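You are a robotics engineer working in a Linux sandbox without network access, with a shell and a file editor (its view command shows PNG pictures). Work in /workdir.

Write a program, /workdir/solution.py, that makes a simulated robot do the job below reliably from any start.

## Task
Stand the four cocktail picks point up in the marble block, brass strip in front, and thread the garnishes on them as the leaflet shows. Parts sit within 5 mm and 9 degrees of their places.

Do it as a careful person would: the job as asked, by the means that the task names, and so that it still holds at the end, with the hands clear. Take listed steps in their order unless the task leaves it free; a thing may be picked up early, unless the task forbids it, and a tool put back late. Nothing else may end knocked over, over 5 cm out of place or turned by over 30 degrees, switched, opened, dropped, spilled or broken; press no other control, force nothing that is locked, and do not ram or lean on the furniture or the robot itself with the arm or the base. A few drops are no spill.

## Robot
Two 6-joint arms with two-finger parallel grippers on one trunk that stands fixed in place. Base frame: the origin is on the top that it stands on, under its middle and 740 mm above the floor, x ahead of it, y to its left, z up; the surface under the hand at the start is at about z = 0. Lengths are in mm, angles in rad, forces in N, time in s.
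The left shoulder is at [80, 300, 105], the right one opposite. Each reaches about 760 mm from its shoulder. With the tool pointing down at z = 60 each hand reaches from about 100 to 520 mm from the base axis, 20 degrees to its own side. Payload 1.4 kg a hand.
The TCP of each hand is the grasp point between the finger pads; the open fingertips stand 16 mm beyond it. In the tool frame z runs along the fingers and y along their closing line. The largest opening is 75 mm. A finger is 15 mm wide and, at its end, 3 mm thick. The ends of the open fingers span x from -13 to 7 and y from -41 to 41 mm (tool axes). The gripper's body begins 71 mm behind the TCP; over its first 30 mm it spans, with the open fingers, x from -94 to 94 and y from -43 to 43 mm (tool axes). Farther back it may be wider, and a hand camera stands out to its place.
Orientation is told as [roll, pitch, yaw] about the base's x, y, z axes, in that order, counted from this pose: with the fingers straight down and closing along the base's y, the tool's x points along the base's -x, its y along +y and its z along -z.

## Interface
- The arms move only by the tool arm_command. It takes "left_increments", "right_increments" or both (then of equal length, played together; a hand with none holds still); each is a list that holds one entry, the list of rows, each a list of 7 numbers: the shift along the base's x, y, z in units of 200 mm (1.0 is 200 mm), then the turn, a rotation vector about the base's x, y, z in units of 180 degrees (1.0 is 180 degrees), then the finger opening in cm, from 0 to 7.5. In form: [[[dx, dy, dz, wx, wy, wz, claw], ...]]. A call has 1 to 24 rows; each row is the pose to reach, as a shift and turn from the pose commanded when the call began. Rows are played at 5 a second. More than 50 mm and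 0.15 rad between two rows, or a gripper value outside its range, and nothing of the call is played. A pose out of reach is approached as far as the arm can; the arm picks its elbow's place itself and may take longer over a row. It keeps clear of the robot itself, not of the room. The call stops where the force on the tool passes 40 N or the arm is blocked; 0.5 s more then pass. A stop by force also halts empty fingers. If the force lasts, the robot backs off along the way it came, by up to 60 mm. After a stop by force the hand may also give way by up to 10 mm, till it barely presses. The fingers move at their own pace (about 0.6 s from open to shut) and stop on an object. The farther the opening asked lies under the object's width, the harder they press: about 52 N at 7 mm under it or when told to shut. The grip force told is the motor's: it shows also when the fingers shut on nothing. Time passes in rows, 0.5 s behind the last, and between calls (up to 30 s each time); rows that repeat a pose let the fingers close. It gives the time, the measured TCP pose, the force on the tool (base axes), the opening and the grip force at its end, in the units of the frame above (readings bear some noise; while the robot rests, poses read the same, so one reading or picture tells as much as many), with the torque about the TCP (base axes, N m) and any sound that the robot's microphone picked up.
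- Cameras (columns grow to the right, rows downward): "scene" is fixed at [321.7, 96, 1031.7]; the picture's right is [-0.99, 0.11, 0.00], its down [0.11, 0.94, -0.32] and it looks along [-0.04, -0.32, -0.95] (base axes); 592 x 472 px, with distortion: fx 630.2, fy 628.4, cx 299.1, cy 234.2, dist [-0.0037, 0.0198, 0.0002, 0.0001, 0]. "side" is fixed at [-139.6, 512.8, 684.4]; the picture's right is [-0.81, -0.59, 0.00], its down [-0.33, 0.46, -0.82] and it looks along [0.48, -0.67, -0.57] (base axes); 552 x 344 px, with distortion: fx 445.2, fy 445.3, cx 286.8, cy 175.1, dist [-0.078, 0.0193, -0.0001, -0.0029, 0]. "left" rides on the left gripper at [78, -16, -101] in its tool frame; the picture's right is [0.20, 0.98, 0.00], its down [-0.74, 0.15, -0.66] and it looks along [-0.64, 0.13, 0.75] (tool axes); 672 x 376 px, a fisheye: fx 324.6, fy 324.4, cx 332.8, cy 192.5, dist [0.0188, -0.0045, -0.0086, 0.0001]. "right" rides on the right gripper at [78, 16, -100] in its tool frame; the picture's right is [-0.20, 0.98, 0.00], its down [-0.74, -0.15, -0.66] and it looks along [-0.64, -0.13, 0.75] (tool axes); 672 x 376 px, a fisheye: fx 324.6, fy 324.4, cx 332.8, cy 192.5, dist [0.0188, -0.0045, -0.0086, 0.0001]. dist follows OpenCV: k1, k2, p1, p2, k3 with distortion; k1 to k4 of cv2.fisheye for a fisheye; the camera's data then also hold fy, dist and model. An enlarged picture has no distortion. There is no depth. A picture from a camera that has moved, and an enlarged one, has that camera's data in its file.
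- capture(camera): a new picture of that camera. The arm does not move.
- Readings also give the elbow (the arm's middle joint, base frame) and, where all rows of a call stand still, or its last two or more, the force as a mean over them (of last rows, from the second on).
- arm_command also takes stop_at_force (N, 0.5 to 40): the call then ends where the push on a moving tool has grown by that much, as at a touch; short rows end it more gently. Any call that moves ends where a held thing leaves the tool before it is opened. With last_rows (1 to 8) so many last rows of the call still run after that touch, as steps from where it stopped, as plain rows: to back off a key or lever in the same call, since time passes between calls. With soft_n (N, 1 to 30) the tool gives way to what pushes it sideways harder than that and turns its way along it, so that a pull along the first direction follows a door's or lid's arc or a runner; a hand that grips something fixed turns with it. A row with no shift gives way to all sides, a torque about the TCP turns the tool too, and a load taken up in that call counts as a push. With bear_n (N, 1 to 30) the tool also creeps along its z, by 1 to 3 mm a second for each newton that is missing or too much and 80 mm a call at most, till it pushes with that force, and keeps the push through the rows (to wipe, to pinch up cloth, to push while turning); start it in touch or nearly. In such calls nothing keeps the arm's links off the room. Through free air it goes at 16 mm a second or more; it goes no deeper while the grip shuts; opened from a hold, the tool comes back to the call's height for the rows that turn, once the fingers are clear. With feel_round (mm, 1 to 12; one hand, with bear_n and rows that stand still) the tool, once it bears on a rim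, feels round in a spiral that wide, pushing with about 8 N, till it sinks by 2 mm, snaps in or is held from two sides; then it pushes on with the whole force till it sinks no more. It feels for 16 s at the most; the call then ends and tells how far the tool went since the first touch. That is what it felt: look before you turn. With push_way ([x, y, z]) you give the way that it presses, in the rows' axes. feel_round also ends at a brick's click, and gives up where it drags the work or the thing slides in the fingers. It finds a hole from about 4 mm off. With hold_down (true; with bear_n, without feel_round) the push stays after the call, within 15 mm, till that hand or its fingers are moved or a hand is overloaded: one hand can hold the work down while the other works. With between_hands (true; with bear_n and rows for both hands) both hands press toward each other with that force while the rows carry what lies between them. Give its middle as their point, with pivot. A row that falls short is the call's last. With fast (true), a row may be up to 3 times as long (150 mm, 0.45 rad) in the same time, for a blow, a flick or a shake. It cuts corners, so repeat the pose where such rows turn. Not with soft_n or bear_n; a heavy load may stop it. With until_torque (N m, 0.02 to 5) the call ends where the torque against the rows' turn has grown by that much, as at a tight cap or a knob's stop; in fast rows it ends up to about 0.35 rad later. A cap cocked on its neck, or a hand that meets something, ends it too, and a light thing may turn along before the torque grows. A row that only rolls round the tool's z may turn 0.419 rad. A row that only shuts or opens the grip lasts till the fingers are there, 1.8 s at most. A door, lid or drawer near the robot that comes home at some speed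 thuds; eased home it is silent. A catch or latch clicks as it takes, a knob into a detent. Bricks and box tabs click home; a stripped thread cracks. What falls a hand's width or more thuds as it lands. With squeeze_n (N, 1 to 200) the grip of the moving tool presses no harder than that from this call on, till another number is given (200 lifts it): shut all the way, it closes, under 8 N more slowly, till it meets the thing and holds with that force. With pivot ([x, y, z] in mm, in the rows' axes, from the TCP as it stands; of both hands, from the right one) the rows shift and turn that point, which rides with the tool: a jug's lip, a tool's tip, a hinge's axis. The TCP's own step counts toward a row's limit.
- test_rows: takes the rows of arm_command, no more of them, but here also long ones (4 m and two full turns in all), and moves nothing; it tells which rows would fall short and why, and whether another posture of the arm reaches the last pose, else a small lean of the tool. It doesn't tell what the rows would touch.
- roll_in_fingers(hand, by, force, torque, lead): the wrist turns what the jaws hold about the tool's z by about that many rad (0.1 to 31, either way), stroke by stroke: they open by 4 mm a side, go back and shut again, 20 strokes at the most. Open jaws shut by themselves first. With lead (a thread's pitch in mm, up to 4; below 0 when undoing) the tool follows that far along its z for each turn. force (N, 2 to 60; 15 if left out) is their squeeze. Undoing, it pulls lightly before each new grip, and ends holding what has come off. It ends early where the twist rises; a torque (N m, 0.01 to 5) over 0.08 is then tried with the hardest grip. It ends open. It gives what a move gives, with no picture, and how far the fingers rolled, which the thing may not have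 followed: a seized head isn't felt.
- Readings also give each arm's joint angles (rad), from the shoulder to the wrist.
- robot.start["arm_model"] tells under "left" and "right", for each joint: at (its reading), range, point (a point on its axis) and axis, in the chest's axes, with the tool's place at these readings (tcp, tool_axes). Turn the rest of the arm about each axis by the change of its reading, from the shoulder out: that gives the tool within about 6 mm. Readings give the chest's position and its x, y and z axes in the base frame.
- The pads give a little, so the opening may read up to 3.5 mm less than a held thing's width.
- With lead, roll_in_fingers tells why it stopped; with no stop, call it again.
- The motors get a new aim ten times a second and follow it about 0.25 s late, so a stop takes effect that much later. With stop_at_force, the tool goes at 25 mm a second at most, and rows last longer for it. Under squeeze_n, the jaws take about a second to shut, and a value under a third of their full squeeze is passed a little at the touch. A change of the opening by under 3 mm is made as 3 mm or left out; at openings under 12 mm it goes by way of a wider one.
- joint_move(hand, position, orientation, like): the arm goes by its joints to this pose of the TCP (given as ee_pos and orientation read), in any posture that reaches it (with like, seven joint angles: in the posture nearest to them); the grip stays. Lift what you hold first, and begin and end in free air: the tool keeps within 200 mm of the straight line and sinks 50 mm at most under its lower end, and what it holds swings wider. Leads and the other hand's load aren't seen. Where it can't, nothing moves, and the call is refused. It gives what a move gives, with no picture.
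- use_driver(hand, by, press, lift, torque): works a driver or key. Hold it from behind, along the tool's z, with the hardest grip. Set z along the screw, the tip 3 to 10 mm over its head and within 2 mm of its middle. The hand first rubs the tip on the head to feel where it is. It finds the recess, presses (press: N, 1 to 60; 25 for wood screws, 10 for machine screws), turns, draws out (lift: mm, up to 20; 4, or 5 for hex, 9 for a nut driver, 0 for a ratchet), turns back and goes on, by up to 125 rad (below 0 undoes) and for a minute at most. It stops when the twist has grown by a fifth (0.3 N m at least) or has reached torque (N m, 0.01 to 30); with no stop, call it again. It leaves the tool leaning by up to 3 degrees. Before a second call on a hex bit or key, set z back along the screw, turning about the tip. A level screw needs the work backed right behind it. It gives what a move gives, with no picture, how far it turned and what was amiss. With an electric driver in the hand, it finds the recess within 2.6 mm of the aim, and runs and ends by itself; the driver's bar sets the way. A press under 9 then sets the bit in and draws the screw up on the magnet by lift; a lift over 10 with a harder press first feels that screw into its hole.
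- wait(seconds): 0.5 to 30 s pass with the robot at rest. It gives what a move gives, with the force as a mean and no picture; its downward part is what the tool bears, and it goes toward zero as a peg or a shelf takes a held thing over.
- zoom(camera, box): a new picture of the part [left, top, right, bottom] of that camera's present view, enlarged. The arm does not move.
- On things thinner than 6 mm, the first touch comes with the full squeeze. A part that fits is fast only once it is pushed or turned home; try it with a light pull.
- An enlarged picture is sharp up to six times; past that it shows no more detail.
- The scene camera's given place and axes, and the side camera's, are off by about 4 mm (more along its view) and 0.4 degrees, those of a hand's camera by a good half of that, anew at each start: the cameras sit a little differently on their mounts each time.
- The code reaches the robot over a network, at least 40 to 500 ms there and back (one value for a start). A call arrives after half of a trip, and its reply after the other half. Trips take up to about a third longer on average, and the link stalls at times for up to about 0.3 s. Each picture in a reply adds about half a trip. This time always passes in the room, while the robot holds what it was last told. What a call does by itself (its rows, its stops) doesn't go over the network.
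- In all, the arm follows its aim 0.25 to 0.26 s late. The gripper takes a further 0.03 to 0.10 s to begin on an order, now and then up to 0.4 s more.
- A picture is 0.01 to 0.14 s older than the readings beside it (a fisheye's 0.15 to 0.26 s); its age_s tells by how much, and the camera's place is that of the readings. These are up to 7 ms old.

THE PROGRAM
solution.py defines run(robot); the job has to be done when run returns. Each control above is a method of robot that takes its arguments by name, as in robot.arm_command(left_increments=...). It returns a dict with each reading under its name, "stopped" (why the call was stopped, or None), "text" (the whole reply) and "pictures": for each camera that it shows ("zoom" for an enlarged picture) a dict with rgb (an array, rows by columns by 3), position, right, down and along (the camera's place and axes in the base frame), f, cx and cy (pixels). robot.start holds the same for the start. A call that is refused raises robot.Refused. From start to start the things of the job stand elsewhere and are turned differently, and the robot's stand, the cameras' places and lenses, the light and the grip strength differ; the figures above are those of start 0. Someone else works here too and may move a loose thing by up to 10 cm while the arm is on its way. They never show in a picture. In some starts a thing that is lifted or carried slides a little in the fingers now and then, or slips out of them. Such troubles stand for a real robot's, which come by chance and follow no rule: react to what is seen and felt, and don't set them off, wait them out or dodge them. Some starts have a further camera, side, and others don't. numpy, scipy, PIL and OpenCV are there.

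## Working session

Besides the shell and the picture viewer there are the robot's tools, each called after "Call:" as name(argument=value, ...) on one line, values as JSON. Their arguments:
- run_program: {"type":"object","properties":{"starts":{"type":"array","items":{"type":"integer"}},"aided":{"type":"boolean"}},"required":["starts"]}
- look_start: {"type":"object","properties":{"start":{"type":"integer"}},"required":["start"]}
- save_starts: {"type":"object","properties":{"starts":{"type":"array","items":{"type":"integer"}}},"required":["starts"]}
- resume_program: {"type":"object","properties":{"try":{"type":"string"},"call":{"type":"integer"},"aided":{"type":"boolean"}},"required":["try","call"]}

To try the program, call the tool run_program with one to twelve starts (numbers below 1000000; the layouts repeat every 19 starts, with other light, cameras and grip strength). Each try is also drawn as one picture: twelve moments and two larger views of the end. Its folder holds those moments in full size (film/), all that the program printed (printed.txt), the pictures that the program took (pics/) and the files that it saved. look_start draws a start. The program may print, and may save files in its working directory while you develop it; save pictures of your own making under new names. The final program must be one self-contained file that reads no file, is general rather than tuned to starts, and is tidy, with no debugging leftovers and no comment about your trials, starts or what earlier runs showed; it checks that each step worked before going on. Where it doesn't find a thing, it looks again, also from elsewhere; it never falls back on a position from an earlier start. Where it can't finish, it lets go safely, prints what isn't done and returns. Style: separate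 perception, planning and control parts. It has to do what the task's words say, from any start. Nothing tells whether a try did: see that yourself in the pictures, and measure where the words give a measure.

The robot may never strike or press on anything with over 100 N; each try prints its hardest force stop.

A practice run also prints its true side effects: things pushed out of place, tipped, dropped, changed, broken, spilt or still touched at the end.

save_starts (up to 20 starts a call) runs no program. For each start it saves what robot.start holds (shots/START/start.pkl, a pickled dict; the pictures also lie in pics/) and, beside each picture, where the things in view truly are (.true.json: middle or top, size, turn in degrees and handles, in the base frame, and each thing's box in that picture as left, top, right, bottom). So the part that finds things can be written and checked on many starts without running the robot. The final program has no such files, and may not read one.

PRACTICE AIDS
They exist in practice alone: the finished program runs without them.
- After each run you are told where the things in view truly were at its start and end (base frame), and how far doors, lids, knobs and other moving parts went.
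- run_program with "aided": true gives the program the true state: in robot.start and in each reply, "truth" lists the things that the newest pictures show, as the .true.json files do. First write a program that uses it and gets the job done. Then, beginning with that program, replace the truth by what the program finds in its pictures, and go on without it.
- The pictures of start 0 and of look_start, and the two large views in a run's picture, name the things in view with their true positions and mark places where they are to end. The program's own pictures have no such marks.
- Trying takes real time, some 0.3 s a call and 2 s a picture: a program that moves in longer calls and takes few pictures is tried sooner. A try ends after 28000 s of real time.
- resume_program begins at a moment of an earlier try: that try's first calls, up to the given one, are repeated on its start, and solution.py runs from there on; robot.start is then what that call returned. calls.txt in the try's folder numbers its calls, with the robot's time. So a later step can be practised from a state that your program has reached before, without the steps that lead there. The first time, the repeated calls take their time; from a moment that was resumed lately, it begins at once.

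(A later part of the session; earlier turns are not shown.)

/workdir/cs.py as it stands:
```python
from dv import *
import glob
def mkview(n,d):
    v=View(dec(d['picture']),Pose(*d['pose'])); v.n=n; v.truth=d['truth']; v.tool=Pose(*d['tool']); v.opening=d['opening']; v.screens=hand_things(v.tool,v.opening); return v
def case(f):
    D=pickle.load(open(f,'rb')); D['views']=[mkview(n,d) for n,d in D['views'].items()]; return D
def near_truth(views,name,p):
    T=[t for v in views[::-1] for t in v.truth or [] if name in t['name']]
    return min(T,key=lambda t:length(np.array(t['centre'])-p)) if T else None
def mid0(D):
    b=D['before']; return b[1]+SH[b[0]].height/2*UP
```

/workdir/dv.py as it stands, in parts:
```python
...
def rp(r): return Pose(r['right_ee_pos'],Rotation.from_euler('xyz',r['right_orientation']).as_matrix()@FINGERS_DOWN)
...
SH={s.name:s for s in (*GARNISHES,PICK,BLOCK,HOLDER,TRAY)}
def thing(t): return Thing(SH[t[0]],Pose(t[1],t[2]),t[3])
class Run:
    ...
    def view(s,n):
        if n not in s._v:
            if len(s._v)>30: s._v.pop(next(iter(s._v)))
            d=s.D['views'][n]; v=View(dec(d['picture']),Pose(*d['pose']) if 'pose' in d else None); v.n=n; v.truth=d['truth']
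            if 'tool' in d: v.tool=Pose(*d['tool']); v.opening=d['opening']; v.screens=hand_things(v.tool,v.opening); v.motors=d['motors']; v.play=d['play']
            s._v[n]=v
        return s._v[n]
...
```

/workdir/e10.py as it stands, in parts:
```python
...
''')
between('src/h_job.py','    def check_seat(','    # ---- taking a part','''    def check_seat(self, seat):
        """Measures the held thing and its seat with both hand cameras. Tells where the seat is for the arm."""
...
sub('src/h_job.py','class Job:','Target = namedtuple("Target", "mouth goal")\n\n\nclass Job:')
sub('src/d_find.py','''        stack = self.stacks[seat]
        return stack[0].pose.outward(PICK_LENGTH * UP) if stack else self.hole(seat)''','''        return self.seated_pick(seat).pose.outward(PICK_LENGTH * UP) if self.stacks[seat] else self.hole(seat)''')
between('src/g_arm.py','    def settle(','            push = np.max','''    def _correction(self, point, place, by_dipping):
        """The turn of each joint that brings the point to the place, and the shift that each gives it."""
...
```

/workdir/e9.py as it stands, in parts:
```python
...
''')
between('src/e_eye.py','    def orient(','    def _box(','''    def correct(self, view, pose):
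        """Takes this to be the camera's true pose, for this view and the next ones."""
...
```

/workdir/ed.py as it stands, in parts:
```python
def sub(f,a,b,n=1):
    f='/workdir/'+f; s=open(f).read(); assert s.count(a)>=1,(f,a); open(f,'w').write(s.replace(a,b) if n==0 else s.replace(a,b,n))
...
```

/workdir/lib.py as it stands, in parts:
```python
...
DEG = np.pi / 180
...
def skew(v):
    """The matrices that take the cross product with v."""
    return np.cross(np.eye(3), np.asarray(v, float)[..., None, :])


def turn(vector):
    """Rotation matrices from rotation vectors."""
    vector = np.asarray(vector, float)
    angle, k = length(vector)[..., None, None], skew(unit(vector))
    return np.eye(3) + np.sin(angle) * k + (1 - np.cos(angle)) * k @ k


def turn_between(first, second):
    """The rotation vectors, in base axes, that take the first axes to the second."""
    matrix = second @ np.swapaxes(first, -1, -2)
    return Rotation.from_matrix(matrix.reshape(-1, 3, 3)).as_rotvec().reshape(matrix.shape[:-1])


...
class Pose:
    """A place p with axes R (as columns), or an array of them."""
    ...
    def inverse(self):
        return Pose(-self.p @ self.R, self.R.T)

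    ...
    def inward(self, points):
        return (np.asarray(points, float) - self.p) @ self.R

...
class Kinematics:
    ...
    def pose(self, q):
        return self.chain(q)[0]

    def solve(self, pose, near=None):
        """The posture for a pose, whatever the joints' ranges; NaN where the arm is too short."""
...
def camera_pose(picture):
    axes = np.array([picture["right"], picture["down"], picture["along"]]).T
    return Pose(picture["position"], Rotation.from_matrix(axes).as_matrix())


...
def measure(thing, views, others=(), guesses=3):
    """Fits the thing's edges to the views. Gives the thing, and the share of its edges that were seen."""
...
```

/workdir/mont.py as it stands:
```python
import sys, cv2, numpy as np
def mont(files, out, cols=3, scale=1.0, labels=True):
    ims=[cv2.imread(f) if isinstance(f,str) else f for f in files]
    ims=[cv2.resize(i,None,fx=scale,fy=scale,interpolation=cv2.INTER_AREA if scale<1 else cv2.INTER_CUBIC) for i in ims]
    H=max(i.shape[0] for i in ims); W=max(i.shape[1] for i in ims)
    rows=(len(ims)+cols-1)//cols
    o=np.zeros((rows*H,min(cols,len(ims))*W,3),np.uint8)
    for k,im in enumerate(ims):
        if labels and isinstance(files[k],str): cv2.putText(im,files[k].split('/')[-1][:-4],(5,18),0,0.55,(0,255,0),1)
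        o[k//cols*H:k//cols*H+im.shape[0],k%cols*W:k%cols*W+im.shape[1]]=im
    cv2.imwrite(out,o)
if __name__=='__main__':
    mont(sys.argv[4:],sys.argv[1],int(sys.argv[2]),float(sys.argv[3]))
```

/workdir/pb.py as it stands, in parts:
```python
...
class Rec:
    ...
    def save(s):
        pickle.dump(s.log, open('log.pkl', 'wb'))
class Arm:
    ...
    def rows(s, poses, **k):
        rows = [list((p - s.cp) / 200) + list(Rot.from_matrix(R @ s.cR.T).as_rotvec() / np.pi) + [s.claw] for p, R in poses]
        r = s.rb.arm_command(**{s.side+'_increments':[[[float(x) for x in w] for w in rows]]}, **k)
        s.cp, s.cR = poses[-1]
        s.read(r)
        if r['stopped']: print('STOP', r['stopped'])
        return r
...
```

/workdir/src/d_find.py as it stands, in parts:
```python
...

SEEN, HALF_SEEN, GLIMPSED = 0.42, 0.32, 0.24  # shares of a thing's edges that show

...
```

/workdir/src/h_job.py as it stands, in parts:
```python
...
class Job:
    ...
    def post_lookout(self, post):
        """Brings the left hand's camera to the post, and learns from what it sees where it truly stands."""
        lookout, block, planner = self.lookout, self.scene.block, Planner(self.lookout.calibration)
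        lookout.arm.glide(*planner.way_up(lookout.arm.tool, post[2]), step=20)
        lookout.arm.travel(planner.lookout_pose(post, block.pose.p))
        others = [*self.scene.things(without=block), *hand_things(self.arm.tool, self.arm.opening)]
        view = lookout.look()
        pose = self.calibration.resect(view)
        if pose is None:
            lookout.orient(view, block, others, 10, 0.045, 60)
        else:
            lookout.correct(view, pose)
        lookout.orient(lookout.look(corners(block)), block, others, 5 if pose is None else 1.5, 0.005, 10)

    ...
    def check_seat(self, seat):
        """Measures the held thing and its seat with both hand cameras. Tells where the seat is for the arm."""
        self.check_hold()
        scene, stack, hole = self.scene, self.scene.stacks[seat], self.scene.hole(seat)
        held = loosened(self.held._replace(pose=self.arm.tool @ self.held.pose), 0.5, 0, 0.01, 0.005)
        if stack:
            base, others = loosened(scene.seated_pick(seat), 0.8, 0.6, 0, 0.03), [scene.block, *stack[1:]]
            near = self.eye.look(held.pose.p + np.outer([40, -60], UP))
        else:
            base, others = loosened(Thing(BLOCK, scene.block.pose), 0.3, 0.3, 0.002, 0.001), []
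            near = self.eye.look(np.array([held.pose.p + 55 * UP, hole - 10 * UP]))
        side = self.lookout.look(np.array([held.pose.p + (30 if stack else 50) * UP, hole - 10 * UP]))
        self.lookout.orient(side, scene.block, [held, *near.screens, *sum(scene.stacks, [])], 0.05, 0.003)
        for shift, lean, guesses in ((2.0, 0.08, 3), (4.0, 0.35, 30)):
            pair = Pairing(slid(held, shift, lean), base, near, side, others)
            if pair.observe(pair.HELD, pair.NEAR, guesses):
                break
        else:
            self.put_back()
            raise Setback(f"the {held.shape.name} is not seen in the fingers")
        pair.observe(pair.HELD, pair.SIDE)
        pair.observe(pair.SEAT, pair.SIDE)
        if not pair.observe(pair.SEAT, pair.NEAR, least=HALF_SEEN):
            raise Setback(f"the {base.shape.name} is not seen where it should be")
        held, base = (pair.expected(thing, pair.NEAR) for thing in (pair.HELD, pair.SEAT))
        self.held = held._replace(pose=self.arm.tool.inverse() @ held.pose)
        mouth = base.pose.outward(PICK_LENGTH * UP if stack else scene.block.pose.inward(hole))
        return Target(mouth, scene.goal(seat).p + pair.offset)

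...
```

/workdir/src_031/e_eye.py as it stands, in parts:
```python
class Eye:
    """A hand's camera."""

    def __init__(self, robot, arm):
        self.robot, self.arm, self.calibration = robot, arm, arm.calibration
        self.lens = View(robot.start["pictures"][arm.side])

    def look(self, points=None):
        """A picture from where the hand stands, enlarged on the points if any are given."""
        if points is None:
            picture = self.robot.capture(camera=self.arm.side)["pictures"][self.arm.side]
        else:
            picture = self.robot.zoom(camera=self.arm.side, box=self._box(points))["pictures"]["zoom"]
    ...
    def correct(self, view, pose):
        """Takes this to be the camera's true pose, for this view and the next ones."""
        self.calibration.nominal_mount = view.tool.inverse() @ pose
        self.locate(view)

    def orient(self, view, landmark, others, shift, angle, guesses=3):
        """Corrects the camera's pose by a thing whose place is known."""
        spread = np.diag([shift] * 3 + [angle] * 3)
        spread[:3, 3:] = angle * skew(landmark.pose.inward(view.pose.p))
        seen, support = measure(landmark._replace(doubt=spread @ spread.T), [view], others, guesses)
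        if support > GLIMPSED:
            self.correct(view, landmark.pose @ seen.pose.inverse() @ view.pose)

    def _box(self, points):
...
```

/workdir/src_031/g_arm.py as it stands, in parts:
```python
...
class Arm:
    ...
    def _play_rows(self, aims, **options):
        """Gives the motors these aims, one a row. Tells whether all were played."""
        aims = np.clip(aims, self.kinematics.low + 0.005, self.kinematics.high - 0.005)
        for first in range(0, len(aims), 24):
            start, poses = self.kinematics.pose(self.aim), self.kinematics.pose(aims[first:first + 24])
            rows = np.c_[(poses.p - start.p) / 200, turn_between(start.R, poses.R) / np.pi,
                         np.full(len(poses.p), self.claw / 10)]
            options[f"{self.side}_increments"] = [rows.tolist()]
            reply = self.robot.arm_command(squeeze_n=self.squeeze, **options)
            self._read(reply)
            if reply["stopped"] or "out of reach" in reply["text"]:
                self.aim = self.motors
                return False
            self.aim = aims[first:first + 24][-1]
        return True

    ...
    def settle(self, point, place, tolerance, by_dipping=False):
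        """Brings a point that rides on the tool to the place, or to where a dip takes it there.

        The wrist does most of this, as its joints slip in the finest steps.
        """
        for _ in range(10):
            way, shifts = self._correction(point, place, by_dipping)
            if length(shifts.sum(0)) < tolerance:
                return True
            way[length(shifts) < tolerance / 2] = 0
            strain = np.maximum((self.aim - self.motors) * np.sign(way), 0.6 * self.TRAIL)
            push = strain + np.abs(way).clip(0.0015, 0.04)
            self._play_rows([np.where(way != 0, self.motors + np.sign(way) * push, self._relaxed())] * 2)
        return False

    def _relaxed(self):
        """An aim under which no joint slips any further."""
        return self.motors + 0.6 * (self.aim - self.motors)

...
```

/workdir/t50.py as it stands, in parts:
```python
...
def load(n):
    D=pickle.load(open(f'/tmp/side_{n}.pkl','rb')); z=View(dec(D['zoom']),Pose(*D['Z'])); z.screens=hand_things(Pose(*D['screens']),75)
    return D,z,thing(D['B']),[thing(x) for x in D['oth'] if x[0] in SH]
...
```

View /workdir/v/a.png

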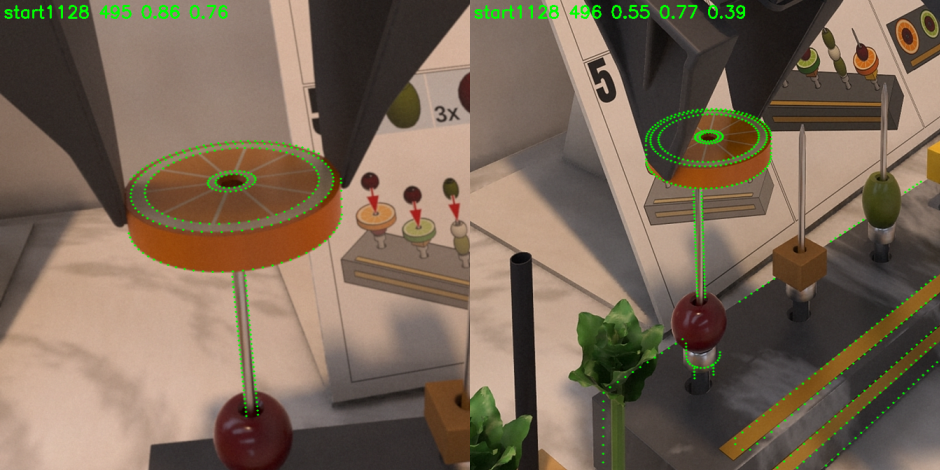

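```bash
cd /workdir && grep -E "fit orient|SURVEY" runs/033_start1128/notes.txt | awk '$1>=38 && $1<=45 || $1>=220 && $1<=545' | sed 's/  */ /g' | cut -c1-110; for d in runs/030* runs/033*; do echo -n "$d "; grep "fit orient" $d/notes.txt | awk '{print $6}' | sort -n | awk '{a[NR]=$1} END {print a[1],a[2],a[3],a[4],a[int(NR/10)],a[int(NR/2)]}'; done
```

```text
38 == SURVEY [0, 0, 0, 0] ['pic', 'pic', 'pic', 'pic', 'ora', 'ora', 'lim', 'che', 'che', 'che', 'che', 'oli',
42 fit orient marble block 0.71 [386.9 -57.3 -2.8] d [ 0.9 -0.1 0.6] lean [-0. 0.1]
221 fit orient marble block 0.81 [386.1 -57.3 -3.5] d [ 0. 0.2 -0.2] lean [ 0. -0.]
225 fit orient marble block 0.81 [386. -57.5 -3.4] d [-0. 0. -0.] lean [0. 0.]
231 fit orient marble block 0.82 [386.1 -57.4 -3.4] d [ 0.1 0.1 -0.1] lean [ 0. -0.]
288 == SURVEY [2, 2, 1, 1] ['ora', 'ora', 'lim', 'che', 'che', 'che', 'oli', 'pin', 'pea', 'oli']
291 fit orient marble block 0.68 [386.9 -57. -2.9] d [ 1.6 1. -0.4] lean [ 0. -0.]
340 == SURVEY [2, 2, 1, 1] ['ora', 'ora', 'lim', 'che', 'che', 'che', 'oli', 'pin', 'pea', 'oli']
344 fit orient marble block 0.64 [386.2 -58.1 -1.5] d [ 0.1 -0.8 1.2] lean [0.1 0.1]
398 == SURVEY [2, 2, 1, 1] ['ora', 'ora', 'lim', 'che', 'che', 'che', 'oli', 'pin', 'pea']
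402 fit orient marble block 0.29 [382.1 -57.3 -5.8] d [-2.7 2.4 -3.7] lean [ 0. -0.4]
415 fit orient marble block 0.41 [386.9 -58.3 -1.2] d [1.2 0.1 0.9] lean [-0.1 0. ]
420 fit orient marble block 0.45 [385.9 -58.4 -1.8] d [ 0.3 -0.1 0.3] lean [-0.1 -0. ]
425 fit orient marble block 0.45 [386. -58.3 -1.8] d [0.4 0. 0.3] lean [-0.1 -0. ]
445 fit orient marble block 0.45 [386.2 -58.9 -1.1] d [ 0.6 -0.6 1. ] lean [-0.1 0.1]
452 fit orient marble block 0.47 [385.8 -58.3 -1.9] d [ 0.2 -0. 0.2] lean [-0. -0.]
455 fit orient marble block 0.46 [385.9 -58.2 -2. ] d [0.2 0. 0.1] lean [-0. -0.]
474 fit orient marble block 0.36 [387.1 -58.4 -0.9] d [ 1.4 -0.3 1.2] lean [-0.2 0.1]
481 fit orient marble block 0.46 [385.9 -58.3 -1.8] d [ 0.3 -0.1 0.3] lean [-0.1 -0. ]
485 fit orient marble block 0.50 [385.6 -58.3 -2.1] d [-0.1 -0. -0. ] lean [-0.1 -0. ]
496 fit orient marble block 0.55 [385.8 -58.3 -1.9] d [ 0.2 -0.1 0.2] lean [-0.1 -0. ]
537 == SURVEY [2, 2, 2, 2] ['ora', 'lim', 'che', 'che', 'che', 'pea', 'oli']
540 fit orient marble block 0.33 [381.7 -57.6 -5.8] d [-3.6 1.3 -3.1] lean [ 0.1 -0.3]
runs/030_start1124 0.71 0.75 0.77 0.77 0.77 0.80
runs/030_start1125 0.70 0.73 0.74 0.74 0.74 0.79
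runs/030_start1126 0.67 0.71 0.71 0.72 0.73 0.77
runs/030_start1127 0.67 0.74 0.75 0.76 0.77 0.83
runs/030_start1128 0.69 0.73 0.74 0.75 0.75 0.79
runs/030_start1129 0.71 0.74 0.74 0.74 0.75 0.79
runs/030_start1130 0.63 0.67 0.68 0.68 0.70 0.79
runs/030_start1131 0.68 0.69 0.71 0.72 0.73 0.79
runs/030_start1132 0.68 0.74 0.74 0.76 0.77 0.79
runs/030_start1133 0.66 0.67 0.70 0.73 0.73 0.76
runs/033_start1124 0.66 0.67 0.69 0.69 0.70 0.79
runs/033_start1125 0.66 0.68 0.69 0.69 0.69 0.76
runs/033_start1126 0.29 0.41 0.48 0.65 0.68 0.75
runs/033_start1127 0.58 0.64 0.64 0.65 0.66 0.76
runs/033_start1128 0.29 0.29 0.30 0.31 0.31 0.68
runs/033_start1129 0.57 0.61 0.62 0.62 0.62 0.75
```

```bash
cd /workdir && grep -E "fit orient" runs/033_start1126/notes.txt | awk '$6<0.66' | cut -c1-110; cat > t81.py <<'EOF'
from dv import *
for name in sys.argv[1:]:
    r=Run(name); V=r.D['views']; L=[n for n in V if V[n].get('side')=='left']
    F={k['views'][0]:(k,o) for k,o in r.fits if k['by']=='orient'}
    for n in L:
        if V[n]['picture'].get('model')=='fisheye' and n+1 in F:
            nom=camera_pose(V[n]['picture']); a=Pose(*V[n]['pose']); b=Pose(*V[n+1]['pose']); k,o=F[n+1]
            v=r.view(n+1); v.pose=a; B=thing(k['before']); oth=[thing(x) for x in k['others'] if x[0] in SH]
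            out=''
            if o['support']<0.55:
                for shift,ang,g in ((5,0.005,10),(5,0.015,30),(10,0.02,60)):
                    sp=np.diag([shift]*3+[ang]*3); sp[:3,3:]=ang*skew(B.pose.inward(v.pose.p)); s,su=measure(B._replace(doubt=sp@sp.T),[v],oth,g); out+=f' {su:.2f} {s.pose.p-B.pose.p}'
            print(name[-4:],n,'resect-nominal',(a.p-nom.p).round(1),(turn_between(nom.R,a.R)/DEG).round(1),'final-resect',(b.p-a.p).round(1),f"{o['support']:.2f}",out)
    del r,V,F
EOF
python3 t81.py 033_start1128 033_start1126 | sed 's/  */ /g'
```

```text
1029   fit orient marble block 0.29 [ 445.7 -224.5   -2. ] d [-2.3  0.4 -3. ] lean [ 0.2 -0.2]
1034   fit orient marble block 0.41 [ 445.1 -223.5   -4.5] d [-2.8  1.4 -5.4] lean [ 0.4 -0.4]
1037   fit orient marble block 0.48 [ 448.4 -224.1    0.1] d [ 0.4  0.7 -0.9] lean [ 0.1 -0. ]
1388   fit orient marble block 0.65 [ 449.  -225.1    1.7] d [ 1.1 -0.3  0.4] lean [0.1 0. ]
1128 41 resect-nominal [-1.7 0.1 -2.7] [ 1.2 -3.2 0.1] final-resect [-0.2 -0.1 -0.1] 0.71 
1128 290 resect-nominal [-1.4 0.2 -2.7] [ 1.2 -3.2 -0.3] final-resect [-0.1 -0.6 0.2] 0.68 
1128 343 resect-nominal [1.9 2.7 0.4] [ 1.8 -2.6 -0.4] final-resect [-0.2 0.1 -0.4] 0.64 
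1128 401 resect-nominal [ 4.5 12.2 -2.5] [ 0.7 -3.2 -1.5] final-resect [ 0.6 -0.1 0.7] 0.29 0.30 [-3.32 1.24 -3.63] 0.67 [-4.34 3.41 -1.61] 0.67 [-5.12 4.88 -0.62]
1128 539 resect-nominal [ 2.2 11.6 -3.6] [ 1.2 -3.2 -1.9] final-resect [0.7 0. 0.5] 0.33 0.32 [-3.91 1.1 -2.84] 0.59 [-4.34 0.54 -2.11] 0.60 [-5.65 6.28 -0.15]
1128 612 resect-nominal [ 3. 11.3 -2.9] [ 1.7 -3.2 -2. ] final-resect [0.8 0.1 0.6] 0.31 0.30 [-4.98 1.46 -3.34] 0.59 [-5.84 3.2 -1.49] 0.62 [-6.74 4.67 -0.31]
1128 653 resect-nominal [ 3.9 11.6 -2.6] [ 0.7 -3.2 -1.4] final-resect [ 0.6 -0.1 0.6] 0.30 0.30 [-3.44 1.75 -3.19] 0.63 [-4.14 2.84 -1.71] 0.63 [-4.99 4.35 -0.59]
1128 693 resect-nominal [ 3.7 11.9 -3.9] [ 1.1 -3.2 -2. ] final-resect [ 0.6 -0. 0.6] 0.29 0.28 [-3.21 2.6 -3.2 ] 0.58 [-3.92 2.32 -2.24] 0.59 [-3.56 5.69 -2.51]
1128 734 resect-nominal [ 0.9 10.9 -2.1] [ 1.9 -3.2 -1.8] final-resect [0.8 0. 0.7] 0.37 0.34 [-5.48 2.45 -3.33] 0.60 [-6.17 3.46 -2. ] 0.65 [-7.49 8.44 0.45]
1126 41 resect-nominal [-12.7 1.5 3.3] [1.5 0.5 1.7] final-resect [ 0. -0.1 0.1] 0.67 
1126 282 resect-nominal [-11.3 0.9 5. ] [1.5 0.7 1.4] final-resect [-0.4 0. -0.4] 0.69 
1126 554 resect-nominal [-13.1 0.3 3.5] [1.5 0.5 1.4] final-resect [-0.1 -0.1 -0. ] 0.69 
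1126 610 resect-nominal [-13.4 1.1 3.2] [1.5 0.9 1.4] final-resect [-0.1 -0. -0.1] 0.68 
1126 673 resect-nominal [-13. 1.1 1. ] [1.1 0.4 1.8] final-resect [-0.2 -0.2 -0.1] 0.68 
1126 713 resect-nominal [-12.4 1.2 6. ] [1.4 0.7 1.6] final-resect [-0.2 0. -0.4] 0.71 
1126 865 resect-nominal [-13.5 0.1 4.5] [1.6 0.5 1.5] final-resect [-0.1 -0.1 -0. ] 0.70 
1126 946 resect-nominal [-12.5 1.2 3.6] [1.5 0.5 1.6] final-resect [-0.2 -0.1 -0.1] 0.70 
1126 1097 resect-nominal [-12.4 0.9 4.9] [1.5 0.7 1.5] final-resect [-0.2 -0.1 -0.2] 0.71 
1126 1194 resect-nominal [-10.9 1. 6.8] [1.5 0.9 1.4] final-resect [-0.3 -0.1 -0.3] 0.71 
1126 1250 resect-nominal [-12.5 2.1 4.4] [1.4 1.1 1.3] final-resect [ 0. -0. -0.2] 0.69 
1126 1291 resect-nominal [-11.1 1.8 4. ] [1.1 0.8 1.7] final-resect [-0.1 0.1 -0.3] 0.70 
1126 1331 resect-nominal [-12.6 0.6 4.2] [1.4 0.5 1.4] final-resect [-0.2 -0.1 -0.2] 0.70 
1126 1387 resect-nominal [-15. 0.7 3. ] [1.5 0.7 1.5] final-resect [ 0.2 -0.1 0.1] 0.65 
```

```bash
cd /workdir && awk '$1>=1181 && $1<=1191 || $1>=1250 && $1<=1260' runs/033_start1129/notes.txt | grep -v -E "find_li|TEXT" | sed 's/  */ /g' | cut -c1-120; echo; awk '$1>=1399 && $1<=1478' runs/033_start1127/notes.txt | grep -E "SEAT|PUT|TAKE|dip|fingers|glide|settle" | sed 's/  */ /g' | cut -c1-110 | head -42
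```

```text
1181 == INSPECT cherry [ 294.5 -127.9 10.1] lean 91 toward 26
1181 == RIGHTING (101, -15, 60, -20, 'lean', 88)
1181 == TAKE cherry [ 294.5 -127.9 -1.3] tilt 15 heading 101
1183 travel 1 None [ 295.5 -133.1 51.3] err [-2.2 -1. -1.2] F [-0.1, 0.5, 1.0] op 35.3
1184 fit remeasu cherry 0.82 [ 294.2 -129.1 -2.1] d [-1.2 0.5 -0.8] lean [-0. 0.]
1185 glide 1 True [ 295.2 -134.4 10.5] err [-1.7 0.4 -1.7] F [1.3, 2.3, 0.4] op 35.3
1186 fit remeasu cherry 0.79 [ 295.1 -128.5 -2.1] d [ 0.4 -1. -0. ] lean [-0. 0.]
1187 settle 1 True [ 296.1 -133.8 5.5] err [-0.8 0.2 -0.1] F [0.4, 2.7, 2.3] op 35.3
1189 fingers (0,) {} -> 23.8 2.6
1191 fingers (np.float64(35.29420269379856),) {} -> 35.0 0.1
1191 SETBACK the fingers did not close on the cherry
1250 settle 1 True [ 293.9 -135.3 5.6] err [-0.4 -0. -0.3] F [0.7, 2.0, 2.2] op 35.0
1252 fingers (0,) {} -> 19.9 6.2
1253 glide 1 True [ 291.4 -130.1 26. ] err [-1.5 0.3 -1.8] F [-0.8, 0.0, -1.4] op 19.2
1254 glide 1 True [ 294.2 -129.3 145.3] err [-3.1 0.7 -2. ] F [0.5, -0.4, -2.6] op 19.2
1255 travel 1 None [ 240.8 -336.4 54.7] err [-0.3 -2. -0.3] F [-0.1, 0.2, 1.3] op 19.2
1258 settle 3 True [ 240.8 -336.4 54.7] err [ 0.6 -0.6 0. ] F [-1.7, -0.3, -0.8] op 19.2
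1259 STOPPED stopped in row 4 (right hand): the held thing left the tool; the commanded pose is now the measured one
1259 glide 1 False [ 240.8 -336.4 26.7] err [-1.5 -0.6 -1.7] F [-0.4, -0.7, 2.9] op 16.4

1400 == TAKE cherry [ 235.3 -121.9 0.2] tilt 29 heading 60
1404 glide 1 True [ 234.6 -124. 9.4] err [-2.5 2.5 -2. ] F [-0.2, 1.4, 1.5] op 36.0
1409 settle 4 True [ 233.9 -123.3 4.9] err [0.5 0.1 0.2] F [0.7, -0.9, -0.6] op 36.0
1411 fingers (0,) {} -> 20.6 5.5
1412 glide 1 True [ 234.5 -121.9 29. ] err [-1.6 1.4 -0.8] F [2.3, 2.5, -1.0] op 20.6
1412 == PUT cherry heading 16
1413 glide 1 True [ 232.5 -122.5 145.6] err [-2. 0.3 -3.9] F [0.3, -2.3, -2.0] op 20.6
1416 SEAT offset [ 1.7 -0.1 -0.9] miss [-3.6 1.6 26.2] held [ 0.5 0.4 12.8] -30.8
1417 glide 1 True [430.6 24.2 133.9] err [-2.7 0.8 -6. ] F [5.1, 6.8, 2.6] op 20.6
1425 settle 8 True [430.6 24.2 121.9] err [-0.3 0.6 -8.6] F [-1.0, -2.3, -1.4] op 20.6
1427 SEAT offset [ 2.7 0.5 -0.8] miss [-2.2 0.9 -9.2] held [ 0.2 0.3 13.3] -31.4
1427 == PUT cherry heading 16
1428 glide 1 True [430.6 24.7 146. ] err [-1.8 -1.3 -3.6] F [-0.7, -1.3, -1.7] op 20.6
1431 SEAT offset [ 1.6 0.1 -1.6] miss [-4.8 0. 22. ] held [ 0.4 0.3 12.8] -30.1
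1432 glide 1 True [431. 24.2 133.3] err [-2.6 3.2 -3.9] F [-3.3, -3.6, -1.8] op 20.6
1442 settle 10 False [431. 24.2 121.3] err [ 1.1 0.7 -10.5] F [-0.8, -1.7, -2.2] op 20.6
1444 SEAT offset [ 3.2 1.6 -1.1] miss [ -0.3 0.3 -11.8] held [-0.1 0.3 13.7] -31.0
1444 == PUT cherry heading 16
1445 glide 1 True [432.6 25.3 146.1] err [-2.3 -1.7 -4.2] F [-5.4, -5.9, -4.6] op 20.6
1448 SEAT offset [ 2.5 -0.3 -0.9] miss [-4.4 2.2 39.6] held [ 0.1 0.4 13.5] -31.6
1449 glide 1 True [431.8 24.2 134. ] err [-3.3 1.7 -4.6] F [3.7, 4.7, 2.1] op 20.6
1454 settle 5 True [431.8 24.2 122. ] err [0.1 0.1 1.6] F [-2.0, -3.5, -1.7] op 20.6
1456 SEAT offset [ 2. 0.6 -1.4] miss [0.2 0.1 2.2] held [ 0.2 0.3 13.2] -30.5
1456 == PUT cherry heading 16
1457 glide 1 True [431.7 24.2 146.2] err [-1.7 -0.6 -2.2] F [3.4, 2.6, 3.0] op 20.6
1460 SEAT offset [ 2.6 0.3 -0.8] miss [-6. 1.1 29.3] held [ 0.2 0.4 13.2] -31.3
1461 glide 1 True [431.8 24.4 134.1] err [-4.1 1. -4.1] F [-0.9, 0.3, -0.8] op 20.6
1465 settle 4 True [431.8 24.4 122.1] err [-0.7 -0.5 4.9] F [4.6, 4.6, 3.7] op 20.6
1467 SEAT offset [3.1 0.5 0.4] miss [-1.4 -0.6 3.9] held [ 0.5 0.4 12.9] -30.6
1468 glide 1 True [431. 23.7 146. ] err [-2.4 -1.2 -4.6] F [-5.2, -6.5, -3.5] op 20.6
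1475 settle 6 True [ 234.7 -122. 31. ] err [-0.3 0. -0.5] F [-2.0, -0.7, -2.6] op 20.6
1476 glide 1 True [ 234.7 -122. 3. ] err [-1. 2.6 -2.5] F [-1.6, -0.1, 0.9] op 20.6
1478 fingers (np.float64(35.1),) {} -> 34.6 0.0
```

```bash
cd /workdir && cat > t82.py <<'EOF'
import glob,re,numpy as np,sys
num=lambda s:[float(x) for x in s.split()]
for d in sorted(sum([glob.glob(f'runs/{r}*') for r in sys.argv[1:]],[])):
    L=[l for l in open(d+'/notes.txt') if re.match(r'\d+ +(glide|settle|SEAT|== PUT|dip|== TAKE)',l)]
    out=[]; puts=sum('== PUT' in l for l in L); dips=sum(' dip ' in l for l in L); takes=sum('TAKE' in l for l in L)
    for a,b,c in zip(L,L[1:],L[2:]):
        if 'SEAT' in a and 'glide' in b and 'settle' in c:
            g=num(re.search(r'err \[(.*?)\]',b)[1])[2]+12; s=num(re.search(r'err \[(.*?)\]',c)[1])[2]; out.append((g,s,int(c.split()[0])))
    o=np.array(out); print(d[5:],'puts',puts,'dips',dips,'hover after glide min %.1f med %.1f | after settle min %.1f med %.1f'%(o[:,0].min(),np.median(o[:,0]),o[:,1].min(),np.median(o[:,1])),[(int(n),round(g),round(s)) for g,s,n in o if s<4][:6])
EOF
python3 t82.py 027 030 033; python3 - <<'EOF'
from dv import *
r=Run('033_start1127'); n=-1; K=r.K
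for nm,k,rep in r.log:
    n+=nm!='measure'
    if nm=='arm_command' and 1414<=n<=1425:
        q=np.array(rep['right_joint angles'])[K.JOINTS]; print(n,rep['clock'],(K.solve(rp(rep),q)*1000).round(1),np.array(k['right_increments'][0][-1][:3])*200,rep['right_force'])
EOF
```

```text
027_start1114 puts 20 dips 17 hover after glide min 2.0 med 9.1 | after settle min -0.4 med 8.2 [(376, 7, 3), (411, 5, 4), (532, 2, 0)]
027_start1115 puts 16 dips 16 hover after glide min 7.1 med 10.2 | after settle min 7.3 med 10.4 []
027_start1116 puts 17 dips 17 hover after glide min 5.3 med 7.9 | after settle min 4.8 med 8.2 []
027_start1117 puts 16 dips 16 hover after glide min 7.3 med 9.7 | after settle min 7.2 med 9.4 []
027_start1118 puts 16 dips 16 hover after glide min 6.7 med 9.9 | after settle min 5.7 med 9.9 []
027_start1119 puts 16 dips 16 hover after glide min 6.9 med 9.6 | after settle min 4.9 med 9.1 []
027_start1120 puts 19 dips 19 hover after glide min 5.9 med 8.6 | after settle min 5.6 med 9.2 []
027_start1121 puts 17 dips 16 hover after glide min 7.4 med 9.0 | after settle min 4.6 med 8.7 []
027_start1122 puts 18 dips 17 hover after glide min 4.5 med 9.8 | after settle min 4.8 med 9.8 []
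027_start1123 puts 16 dips 16 hover after glide min 7.4 med 10.4 | after settle min 7.5 med 10.2 []
030_start1124 puts 16 dips 16 hover after glide min 6.8 med 8.8 | after settle min 6.4 med 8.8 []
030_start1125 puts 17 dips 17 hover after glide min 5.6 med 9.3 | after settle min 4.3 med 8.7 []
030_start1126 puts 18 dips 17 hover after glide min 8.0 med 10.5 | after settle min 7.5 med 10.2 []
030_start1127 puts 16 dips 16 hover after glide min 7.0 med 8.9 | after settle min 4.9 med 8.6 []
030_start1128 puts 17 dips 16 hover after glide min 4.5 med 8.5 | after settle min 4.5 med 8.4 []
030_start1129 puts 17 dips 17 hover after glide min 5.1 med 9.3 | after settle min 5.4 med 8.9 []
030_start1130 puts 29 dips 22 hover after glide min 3.6 med 7.6 | after settle min -0.0 med 5.6 [(226, 6, 2), (235, 4, 2), (247, 5, 0), (477, 7, 4), (484, 4, 4), (725, 5, 2)]
030_start1131 puts 17 dips 17 hover after glide min 8.1 med 11.1 | after settle min 8.1 med 11.1 []
030_start1132 puts 16 dips 16 hover after glide min 6.1 med 9.5 | after settle min 6.3 med 9.7 []
030_start1133 puts 17 dips 17 hover after glide min 5.9 med 8.3 | after settle min 4.8 med 8.2 []
033_start1124 puts 16 dips 16 hover after glide min 6.3 med 8.8 | after settle min 4.1 med 8.4 []
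033_start1125 puts 11 dips 10 hover after glide min 4.6 med 8.6 | after settle min 3.7 med 8.5 [(870, 5, 4)]
033_start1126 puts 16 dips 15 hover after glide min 6.7 med 10.5 | after settle min 4.7 med 9.5 []
033_start1127 puts 33 dips 16 hover after glide min 2.1 med 6.8 | after settle min -10.8 med 4.4 [(933, 3, 4), (1425, 6, -9), (1442, 8, -10), (1454, 7, 2), (1475, 7, 0), (1557, 5, 1)]
033_start1128 puts 11 dips 10 hover after glide min 1.7 med 8.8 | after settle min 4.9 med 7.2 []
033_start1129 puts 16 dips 16 hover after glide min 6.6 med 9.4 | after settle min 4.5 med 9.2 []
1414 3098.9 [ 774.7  608.7  856.  1226.4 1834.3  406. ] [190.34 149.55   8.44] [-2.8, -2.8, -2.6]
1417 3101.8 [ 775.8  563.4 1014.4 1101.7 1843.   408.1] [  1.84  -2.74 -13.76] [5.1, 6.8, 2.6]
1418 3103.3 [ 772.2  559.2 1024.4 1077.7 1855.2  406.3] [ 3.26  1.7  -1.6 ] [4.2, 5.1, 1.2]
1419 3105.1 [ 772.4  558.3 1037.5 1083.5 1850.5  406.2] [-3.79 -0.83 -3.43] [-1.4, -1.0, -1.7]
1420 3106.3 [ 776.7  559.5 1041.2 1061.7 1852.3  407.7] [ 3.09  2.58 -1.06] [2.3, 3.0, 1.9]
1421 3107.7 [ 776.5  556.6 1057.9 1060.6 1851.2  407. ] [-2.17 -3.36 -2.99] [-0.6, 0.0, -1.0]
1422 3108.9 [ 777.3  557.6 1059.2 1045.  1856.1  408.2] [ 3.15  3.   -1.08] [-0.4, -0.9, -0.3]
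1423 3110.4 [ 775.1  552.2 1085.2 1044.2 1855.9  406.6] [-3.41 -2.25 -3.19] [5.1, 6.4, 2.5]
1424 3111.7 [ 777.4  552.1 1090.6 1017.2 1857.   407.9] [ 3.82  3.83 -1.04] [2.4, 3.2, 0.3]
1425 3113.0 [ 778.6  551.4 1097.1 1024.8 1856.9  407.7] [-3.76 -3.19 -3.79] [-1.0, -2.3, -1.4]
```

```bash
cd /workdir && cat > t83.py <<'EOF'
from dv import *
for name in sys.argv[1:]:
    r=Run(name); K=r.K; aim=rp(r.start); n=-1; out=[]
    for nm,k,rep in r.log:
        n+=nm!='measure'
        if nm!='arm_command' or 'right_increments' not in k: continue
        row=np.array(k['right_increments'][0][-1]); aim=Pose(aim.p+row[:3]*200,turn(row[3:6]*np.pi)@aim.R)
        q=K.solve(rp(rep),np.array(rep['right_joint angles'])[K.JOINTS])
        if rep['stopped'] or 'out of reach' in rep['text']: aim=rp(rep); continue
        out.append(np.r_[n,(K.solve(aim,q)-q)*1000,aim.p-rp(rep).p,turn_between(rp(rep).R,aim.R)*1000,q])
    o=np.array(out); np.save(f'v/strain_{name}.npy',o); print(name); w=max(200,int(n/8))
    for a in range(0,n,w):
        s=o[(o[:,0]>=a)&(o[:,0]<a+w)]
        if len(s)>20: print('  ',a,np.nanmean(s[:,1:13],0).round(1),'elbow range',np.nanpercentile(s[:,3],[1,99]).round())
    del r
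EOF
python3 t83.py 033_start1127 030_start1127 030_start1130 027_start1114 030_start1131 | sed 's/  */ /g'
```

```text
033_start1127
 0 [-0.2 0.9 0.8 -1.3 0.8 -0.4 0.1 -0.4 -0.1 -1.7 -1.1 -0. ] elbow range [-25. 25.]
 389 [-0.6 5.3 -4.9 -0.6 0.2 0.4 1. 0.3 0.1 0. -0.8 -0.6] elbow range [-27. 14.]
 778 [ -1. 6.6 -12.7 5.5 0.5 -0.1 1.7 0.6 1.5 0.2 -1. -0.7] elbow range [-38. 7.]
 1167 [ -4.5 7.8 -16.8 6.1 0.3 -3.1 2.6 0. 2.3 0.7 -2.7 -1.5] elbow range [-52. 3.]
 1556 [ -3. 6.2 -19.9 9.7 0.9 -2.7 1.9 -0.2 3.4 0.9 -4.2 -0.8] elbow range [-73. 2.]
 1945 [ -5.3 4.1 -13.9 4.8 0.2 -5.2 2.4 -0.9 2.4 0.1 -3.1 -0.9] elbow range [-36. 3.]
 2334 [ -9. 6.1 -16.5 5.9 -1.4 -8. 3. -1.3 2.8 0.7 -3.7 -0.9] elbow range [-38. 4.]
 2723 [-10.1 5.5 -16.9 8. -1.4 -9.8 2.1 -1.8 2.9 0.7 -1.2 -0.5] elbow range [-40. 3.]
030_start1127
 0 [-0.3 -0.8 -0.3 -1.9 0.2 0. 0.6 -0.1 0.5 1. -3.2 -0.4] elbow range [-19. 17.]
 200 [-0.6 1.9 -0.3 -1.8 -0.6 0.3 0.2 0.1 -0.3 0.7 -0. -0.6] elbow range [-18. 13.]
 400 [-0.5 -0.4 0.3 -1. 0.9 0.9 0.1 -0.2 0.3 0.7 -1.8 -1.7] elbow range [-19. 16.]
030_start1130
 0 [ 0.6 0.5 -2.6 -1.6 1.4 1.2 0.7 0.4 0.8 1.4 -4.2 -1. ] elbow range [-24. 15.]
 200 [ 1.9 5. -7.7 1.7 1.7 1.6 0.3 1. 0.4 0.4 -1.5 -0.3] elbow range [-40. 12.]
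 400 [ 2.6 1.2 -4.2 -1.3 1.3 2.4 0.3 1.3 0.9 3.2 -3.9 -0.2] elbow range [-39. 17.]
 600 [ 0.4 4. -6.2 0. 1.4 1.2 0.8 0.7 0.6 1.1 -2.4 -1.4] elbow range [-49. 15.]
 800 [ 1.9 6.3 -3.1 -4.2 2. 2.5 1.2 1.1 -0.8 -0. -1.7 -1.3] elbow range [-30. 11.]
027_start1114
 0 [-0.1 -0.4 0. -4.1 0.4 0.8 0.8 0.3 0.3 1.7 -4.4 -1. ] elbow range [-31. 17.]
 200 [-0.1 3.3 -2.9 -1.5 1.8 0.1 0.8 -0. -0.2 -0.8 -1.9 -0.8] elbow range [-32. 14.]
 400 [-0.5 4.1 -2.7 -2.3 0.9 1. 1.1 0.1 -0.5 0.3 -1.5 -1.8] elbow range [-38. 15.]
030_start1131
 0 [-1.1 1. -0. -3.9 -1.5 -0.6 0.8 -0. -0.1 1.8 -3.1 -0. ] elbow range [-30. 14.]
 200 [-1.1 1.7 2.8 -4.8 0.1 0.3 0.4 -0.3 -1.1 0.3 -0.4 -1.4] elbow range [-18. 17.]
 400 [-1.7 0.7 4.1 -5.3 -0.4 0.6 0.4 -0.5 -1.3 0.8 -0.5 -2.1] elbow range [-15. 21.]
```

```bash
cd /workdir && sed -n 60,61p runs/033_start1127/calls.txt | cut -c1-300; cat > t84.py <<'EOF'
from dv import *
for name in sys.argv[1:]:
    r=Run(name); n=-1; o=np.load(f'v/strain_{name}.npy'); Q=[0.02,0.05,0.1,0.2]; E=np.zeros((len(Q),3)); rows=[]
    for nm,k,rep in r.log:
        n+=nm!='measure'
        if nm!='arm_command' or 'right_increments' not in k: continue
        d=np.array(k['right_increments'][0][-1])[:3]*200
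        E=E+np.array([d-np.round(d/q)*q for q in Q])
        if rep['stopped'] or 'out of reach' in rep['text']: E=E*0; continue
        rows.append((E,rep['right_force']))
    F=np.array([f for e,f in rows]); E=np.array([e for e,f in rows]); w=120; m=len(E)//w*w
    y=o[:m,7:10].reshape(-1,w,3).mean(1); y=(y-y.mean(0)).ravel()
    for i,q in enumerate(Q):
        x=E[:m,i].reshape(-1,w,3).mean(1); x=(x-x.mean(0)).ravel(); print(name,q,'corr %.2f slope %.2f'%(np.corrcoef(x,y)[0,1],x@y/(x@x)),E[-1,i])
    del r
EOF
python3 t84.py 033_start1127 030_start1130
```

```text
60 138.5 s arm_command
61 139.8 s arm_command
033_start1127 0.02 corr 0.49 slope 5.66 [0.12 0.03 0.32]
033_start1127 0.05 corr -0.08 slope -0.44 [ 0.27 -0.21 -0.66]
033_start1127 0.1 corr 0.90 slope 1.07 [ 2.32 -2.21  3.44]
033_start1127 0.2 corr 0.10 slope 0.05 [-4.88  5.39  9.74]
030_start1130 0.02 corr 0.43 slope 3.09 [ 0.07  0.04 -0.03]
030_start1130 0.05 corr 0.26 slope 0.54 [ 0.07 -0.16  0.31]
030_start1130 0.1 corr 0.44 slope 0.45 [ 0.77  0.74 -0.99]
030_start1130 0.2 corr -0.52 slope -0.35 [-1.13 -2.46  0.41]
```

```bash
cd /workdir && cp -r src src_033 && python3 - <<'EOF'
from dv import *
r=Run('033_start1129'); n=-1
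for nm,k,rep in r.log:
    n+=nm!='measure'
    if nm=='arm_command' and 1188<=n<=1191: print(n,rep['clock'],rep['right_opening'],rep['right_grasp_force'])
EOF
cat ed.py; python3 - <<'EOF'
from ed import sub
# control
sub('src/g_arm.py',"""            rows = np.c_[(poses.p - start.p) / 200, turn_between(start.R, poses.R) / np.pi,
                         np.full(len(poses.p), self.claw / 10)]
""","""            shifts = poses.p.round(1) - start.p.round(1)  # in whole steps of the robot, or its rounding would add up
            rows = np.c_[shifts / 200, turn_between(start.R, poses.R) / np.pi, np.full(len(shifts), self.claw / 10)]
""")
sub('src/g_arm.py',"""        for _ in range(10):
            way, shifts""","""        rest = self._relaxed()
        for _ in range(10):
            way, shifts""")
sub('src/g_arm.py',"""np.sign(way) * push, self._relaxed())] * 2)
""","""np.sign(way) * push, rest)] * 2)
            rest = np.where(way != 0, self._relaxed(), rest)
""")
# side camera
sub('src/e_eye.py',"""    def orient(self, view, landmark, others, shift, angle, guesses=3):
        \"\"\"Corrects the camera's pose by a thing whose place is known.\"\"\"
        spread = np.diag([shift] * 3 + [angle] * 3)
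        spread[:3, 3:] = angle * skew(landmark.pose.inward(view.pose.p))
        seen, support = measure(landmark._replace(doubt=spread @ spread.T), [view], others, guesses)
        if support > GLIMPSED:
            self.correct(view, landmark.pose @ seen.pose.inverse() @ view.pose)
""","""    def orient(self, view, landmark, others, first_search=0):
        \"\"\"Corrects the camera's pose by a thing whose place is known, searching ever wider until that fits.\"\"\"
        needed = GLIMPSED
        for shift, angle, guesses in self.SEARCHES[first_search:]:
            spread = np.diag([shift] * 3 + [angle] * 3)
            spread[:3, 3:] = angle * skew(landmark.pose.inward(view.pose.p))
            seen, support = measure(landmark._replace(doubt=spread @ spread.T), [view], others, guesses)
            if support > needed:
                self.correct(view, landmark.pose @ seen.pose.inverse() @ view.pose)
                needed = support + 0.05
            if support > WELL_SEEN:
                break
""")
sub('src/e_eye.py','''    """A hand's camera."""
''','''    """A hand's camera."""

    SEARCHES = ((0.05, 0.003, 3), (1.5, 0.005, 10), (6, 0.015, 30), (10, 0.045, 60))  # shift, angle, guesses
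''')
sub('src/d_find.py',"SEEN, HALF_SEEN, GLIMPSED = 0.42, 0.32, 0.24","WELL_SEEN, SEEN, HALF_SEEN, GLIMPSED = 0.6, 0.42, 0.32, 0.24")
sub('src/h_job.py',"lookout.orient(view, block, others, 10, 0.045, 60)","lookout.orient(view, block, others, first_search=3)")
sub('src/h_job.py',"block, others, 5 if pose is None else 1.5, 0.005, 10)","block, others, first_search=1)")
sub('src/h_job.py',"*sum(scene.stacks, [])], 0.05, 0.003)","*sum(scene.stacks, [])])")
EOF
```

```text
1188 2393.3 35.3 0.4
1189 2399.9 23.8 2.6
1190 2400.8 23.8 2.0
1191 2402.8 35.0 0.1
def sub(f,a,b,n=1):
    f='/workdir/'+f; s=open(f).read(); assert s.count(a)>=1,(f,a); open(f,'w').write(s.replace(a,b) if n==0 else s.replace(a,b,n))
def between(f,a,z,b):
    f='/workdir/'+f; s=open(f).read(); i=s.index(a); j=s.index(z,i+1) if z else len(s); open(f,'w').write(s[:i]+b+s[j:])
```

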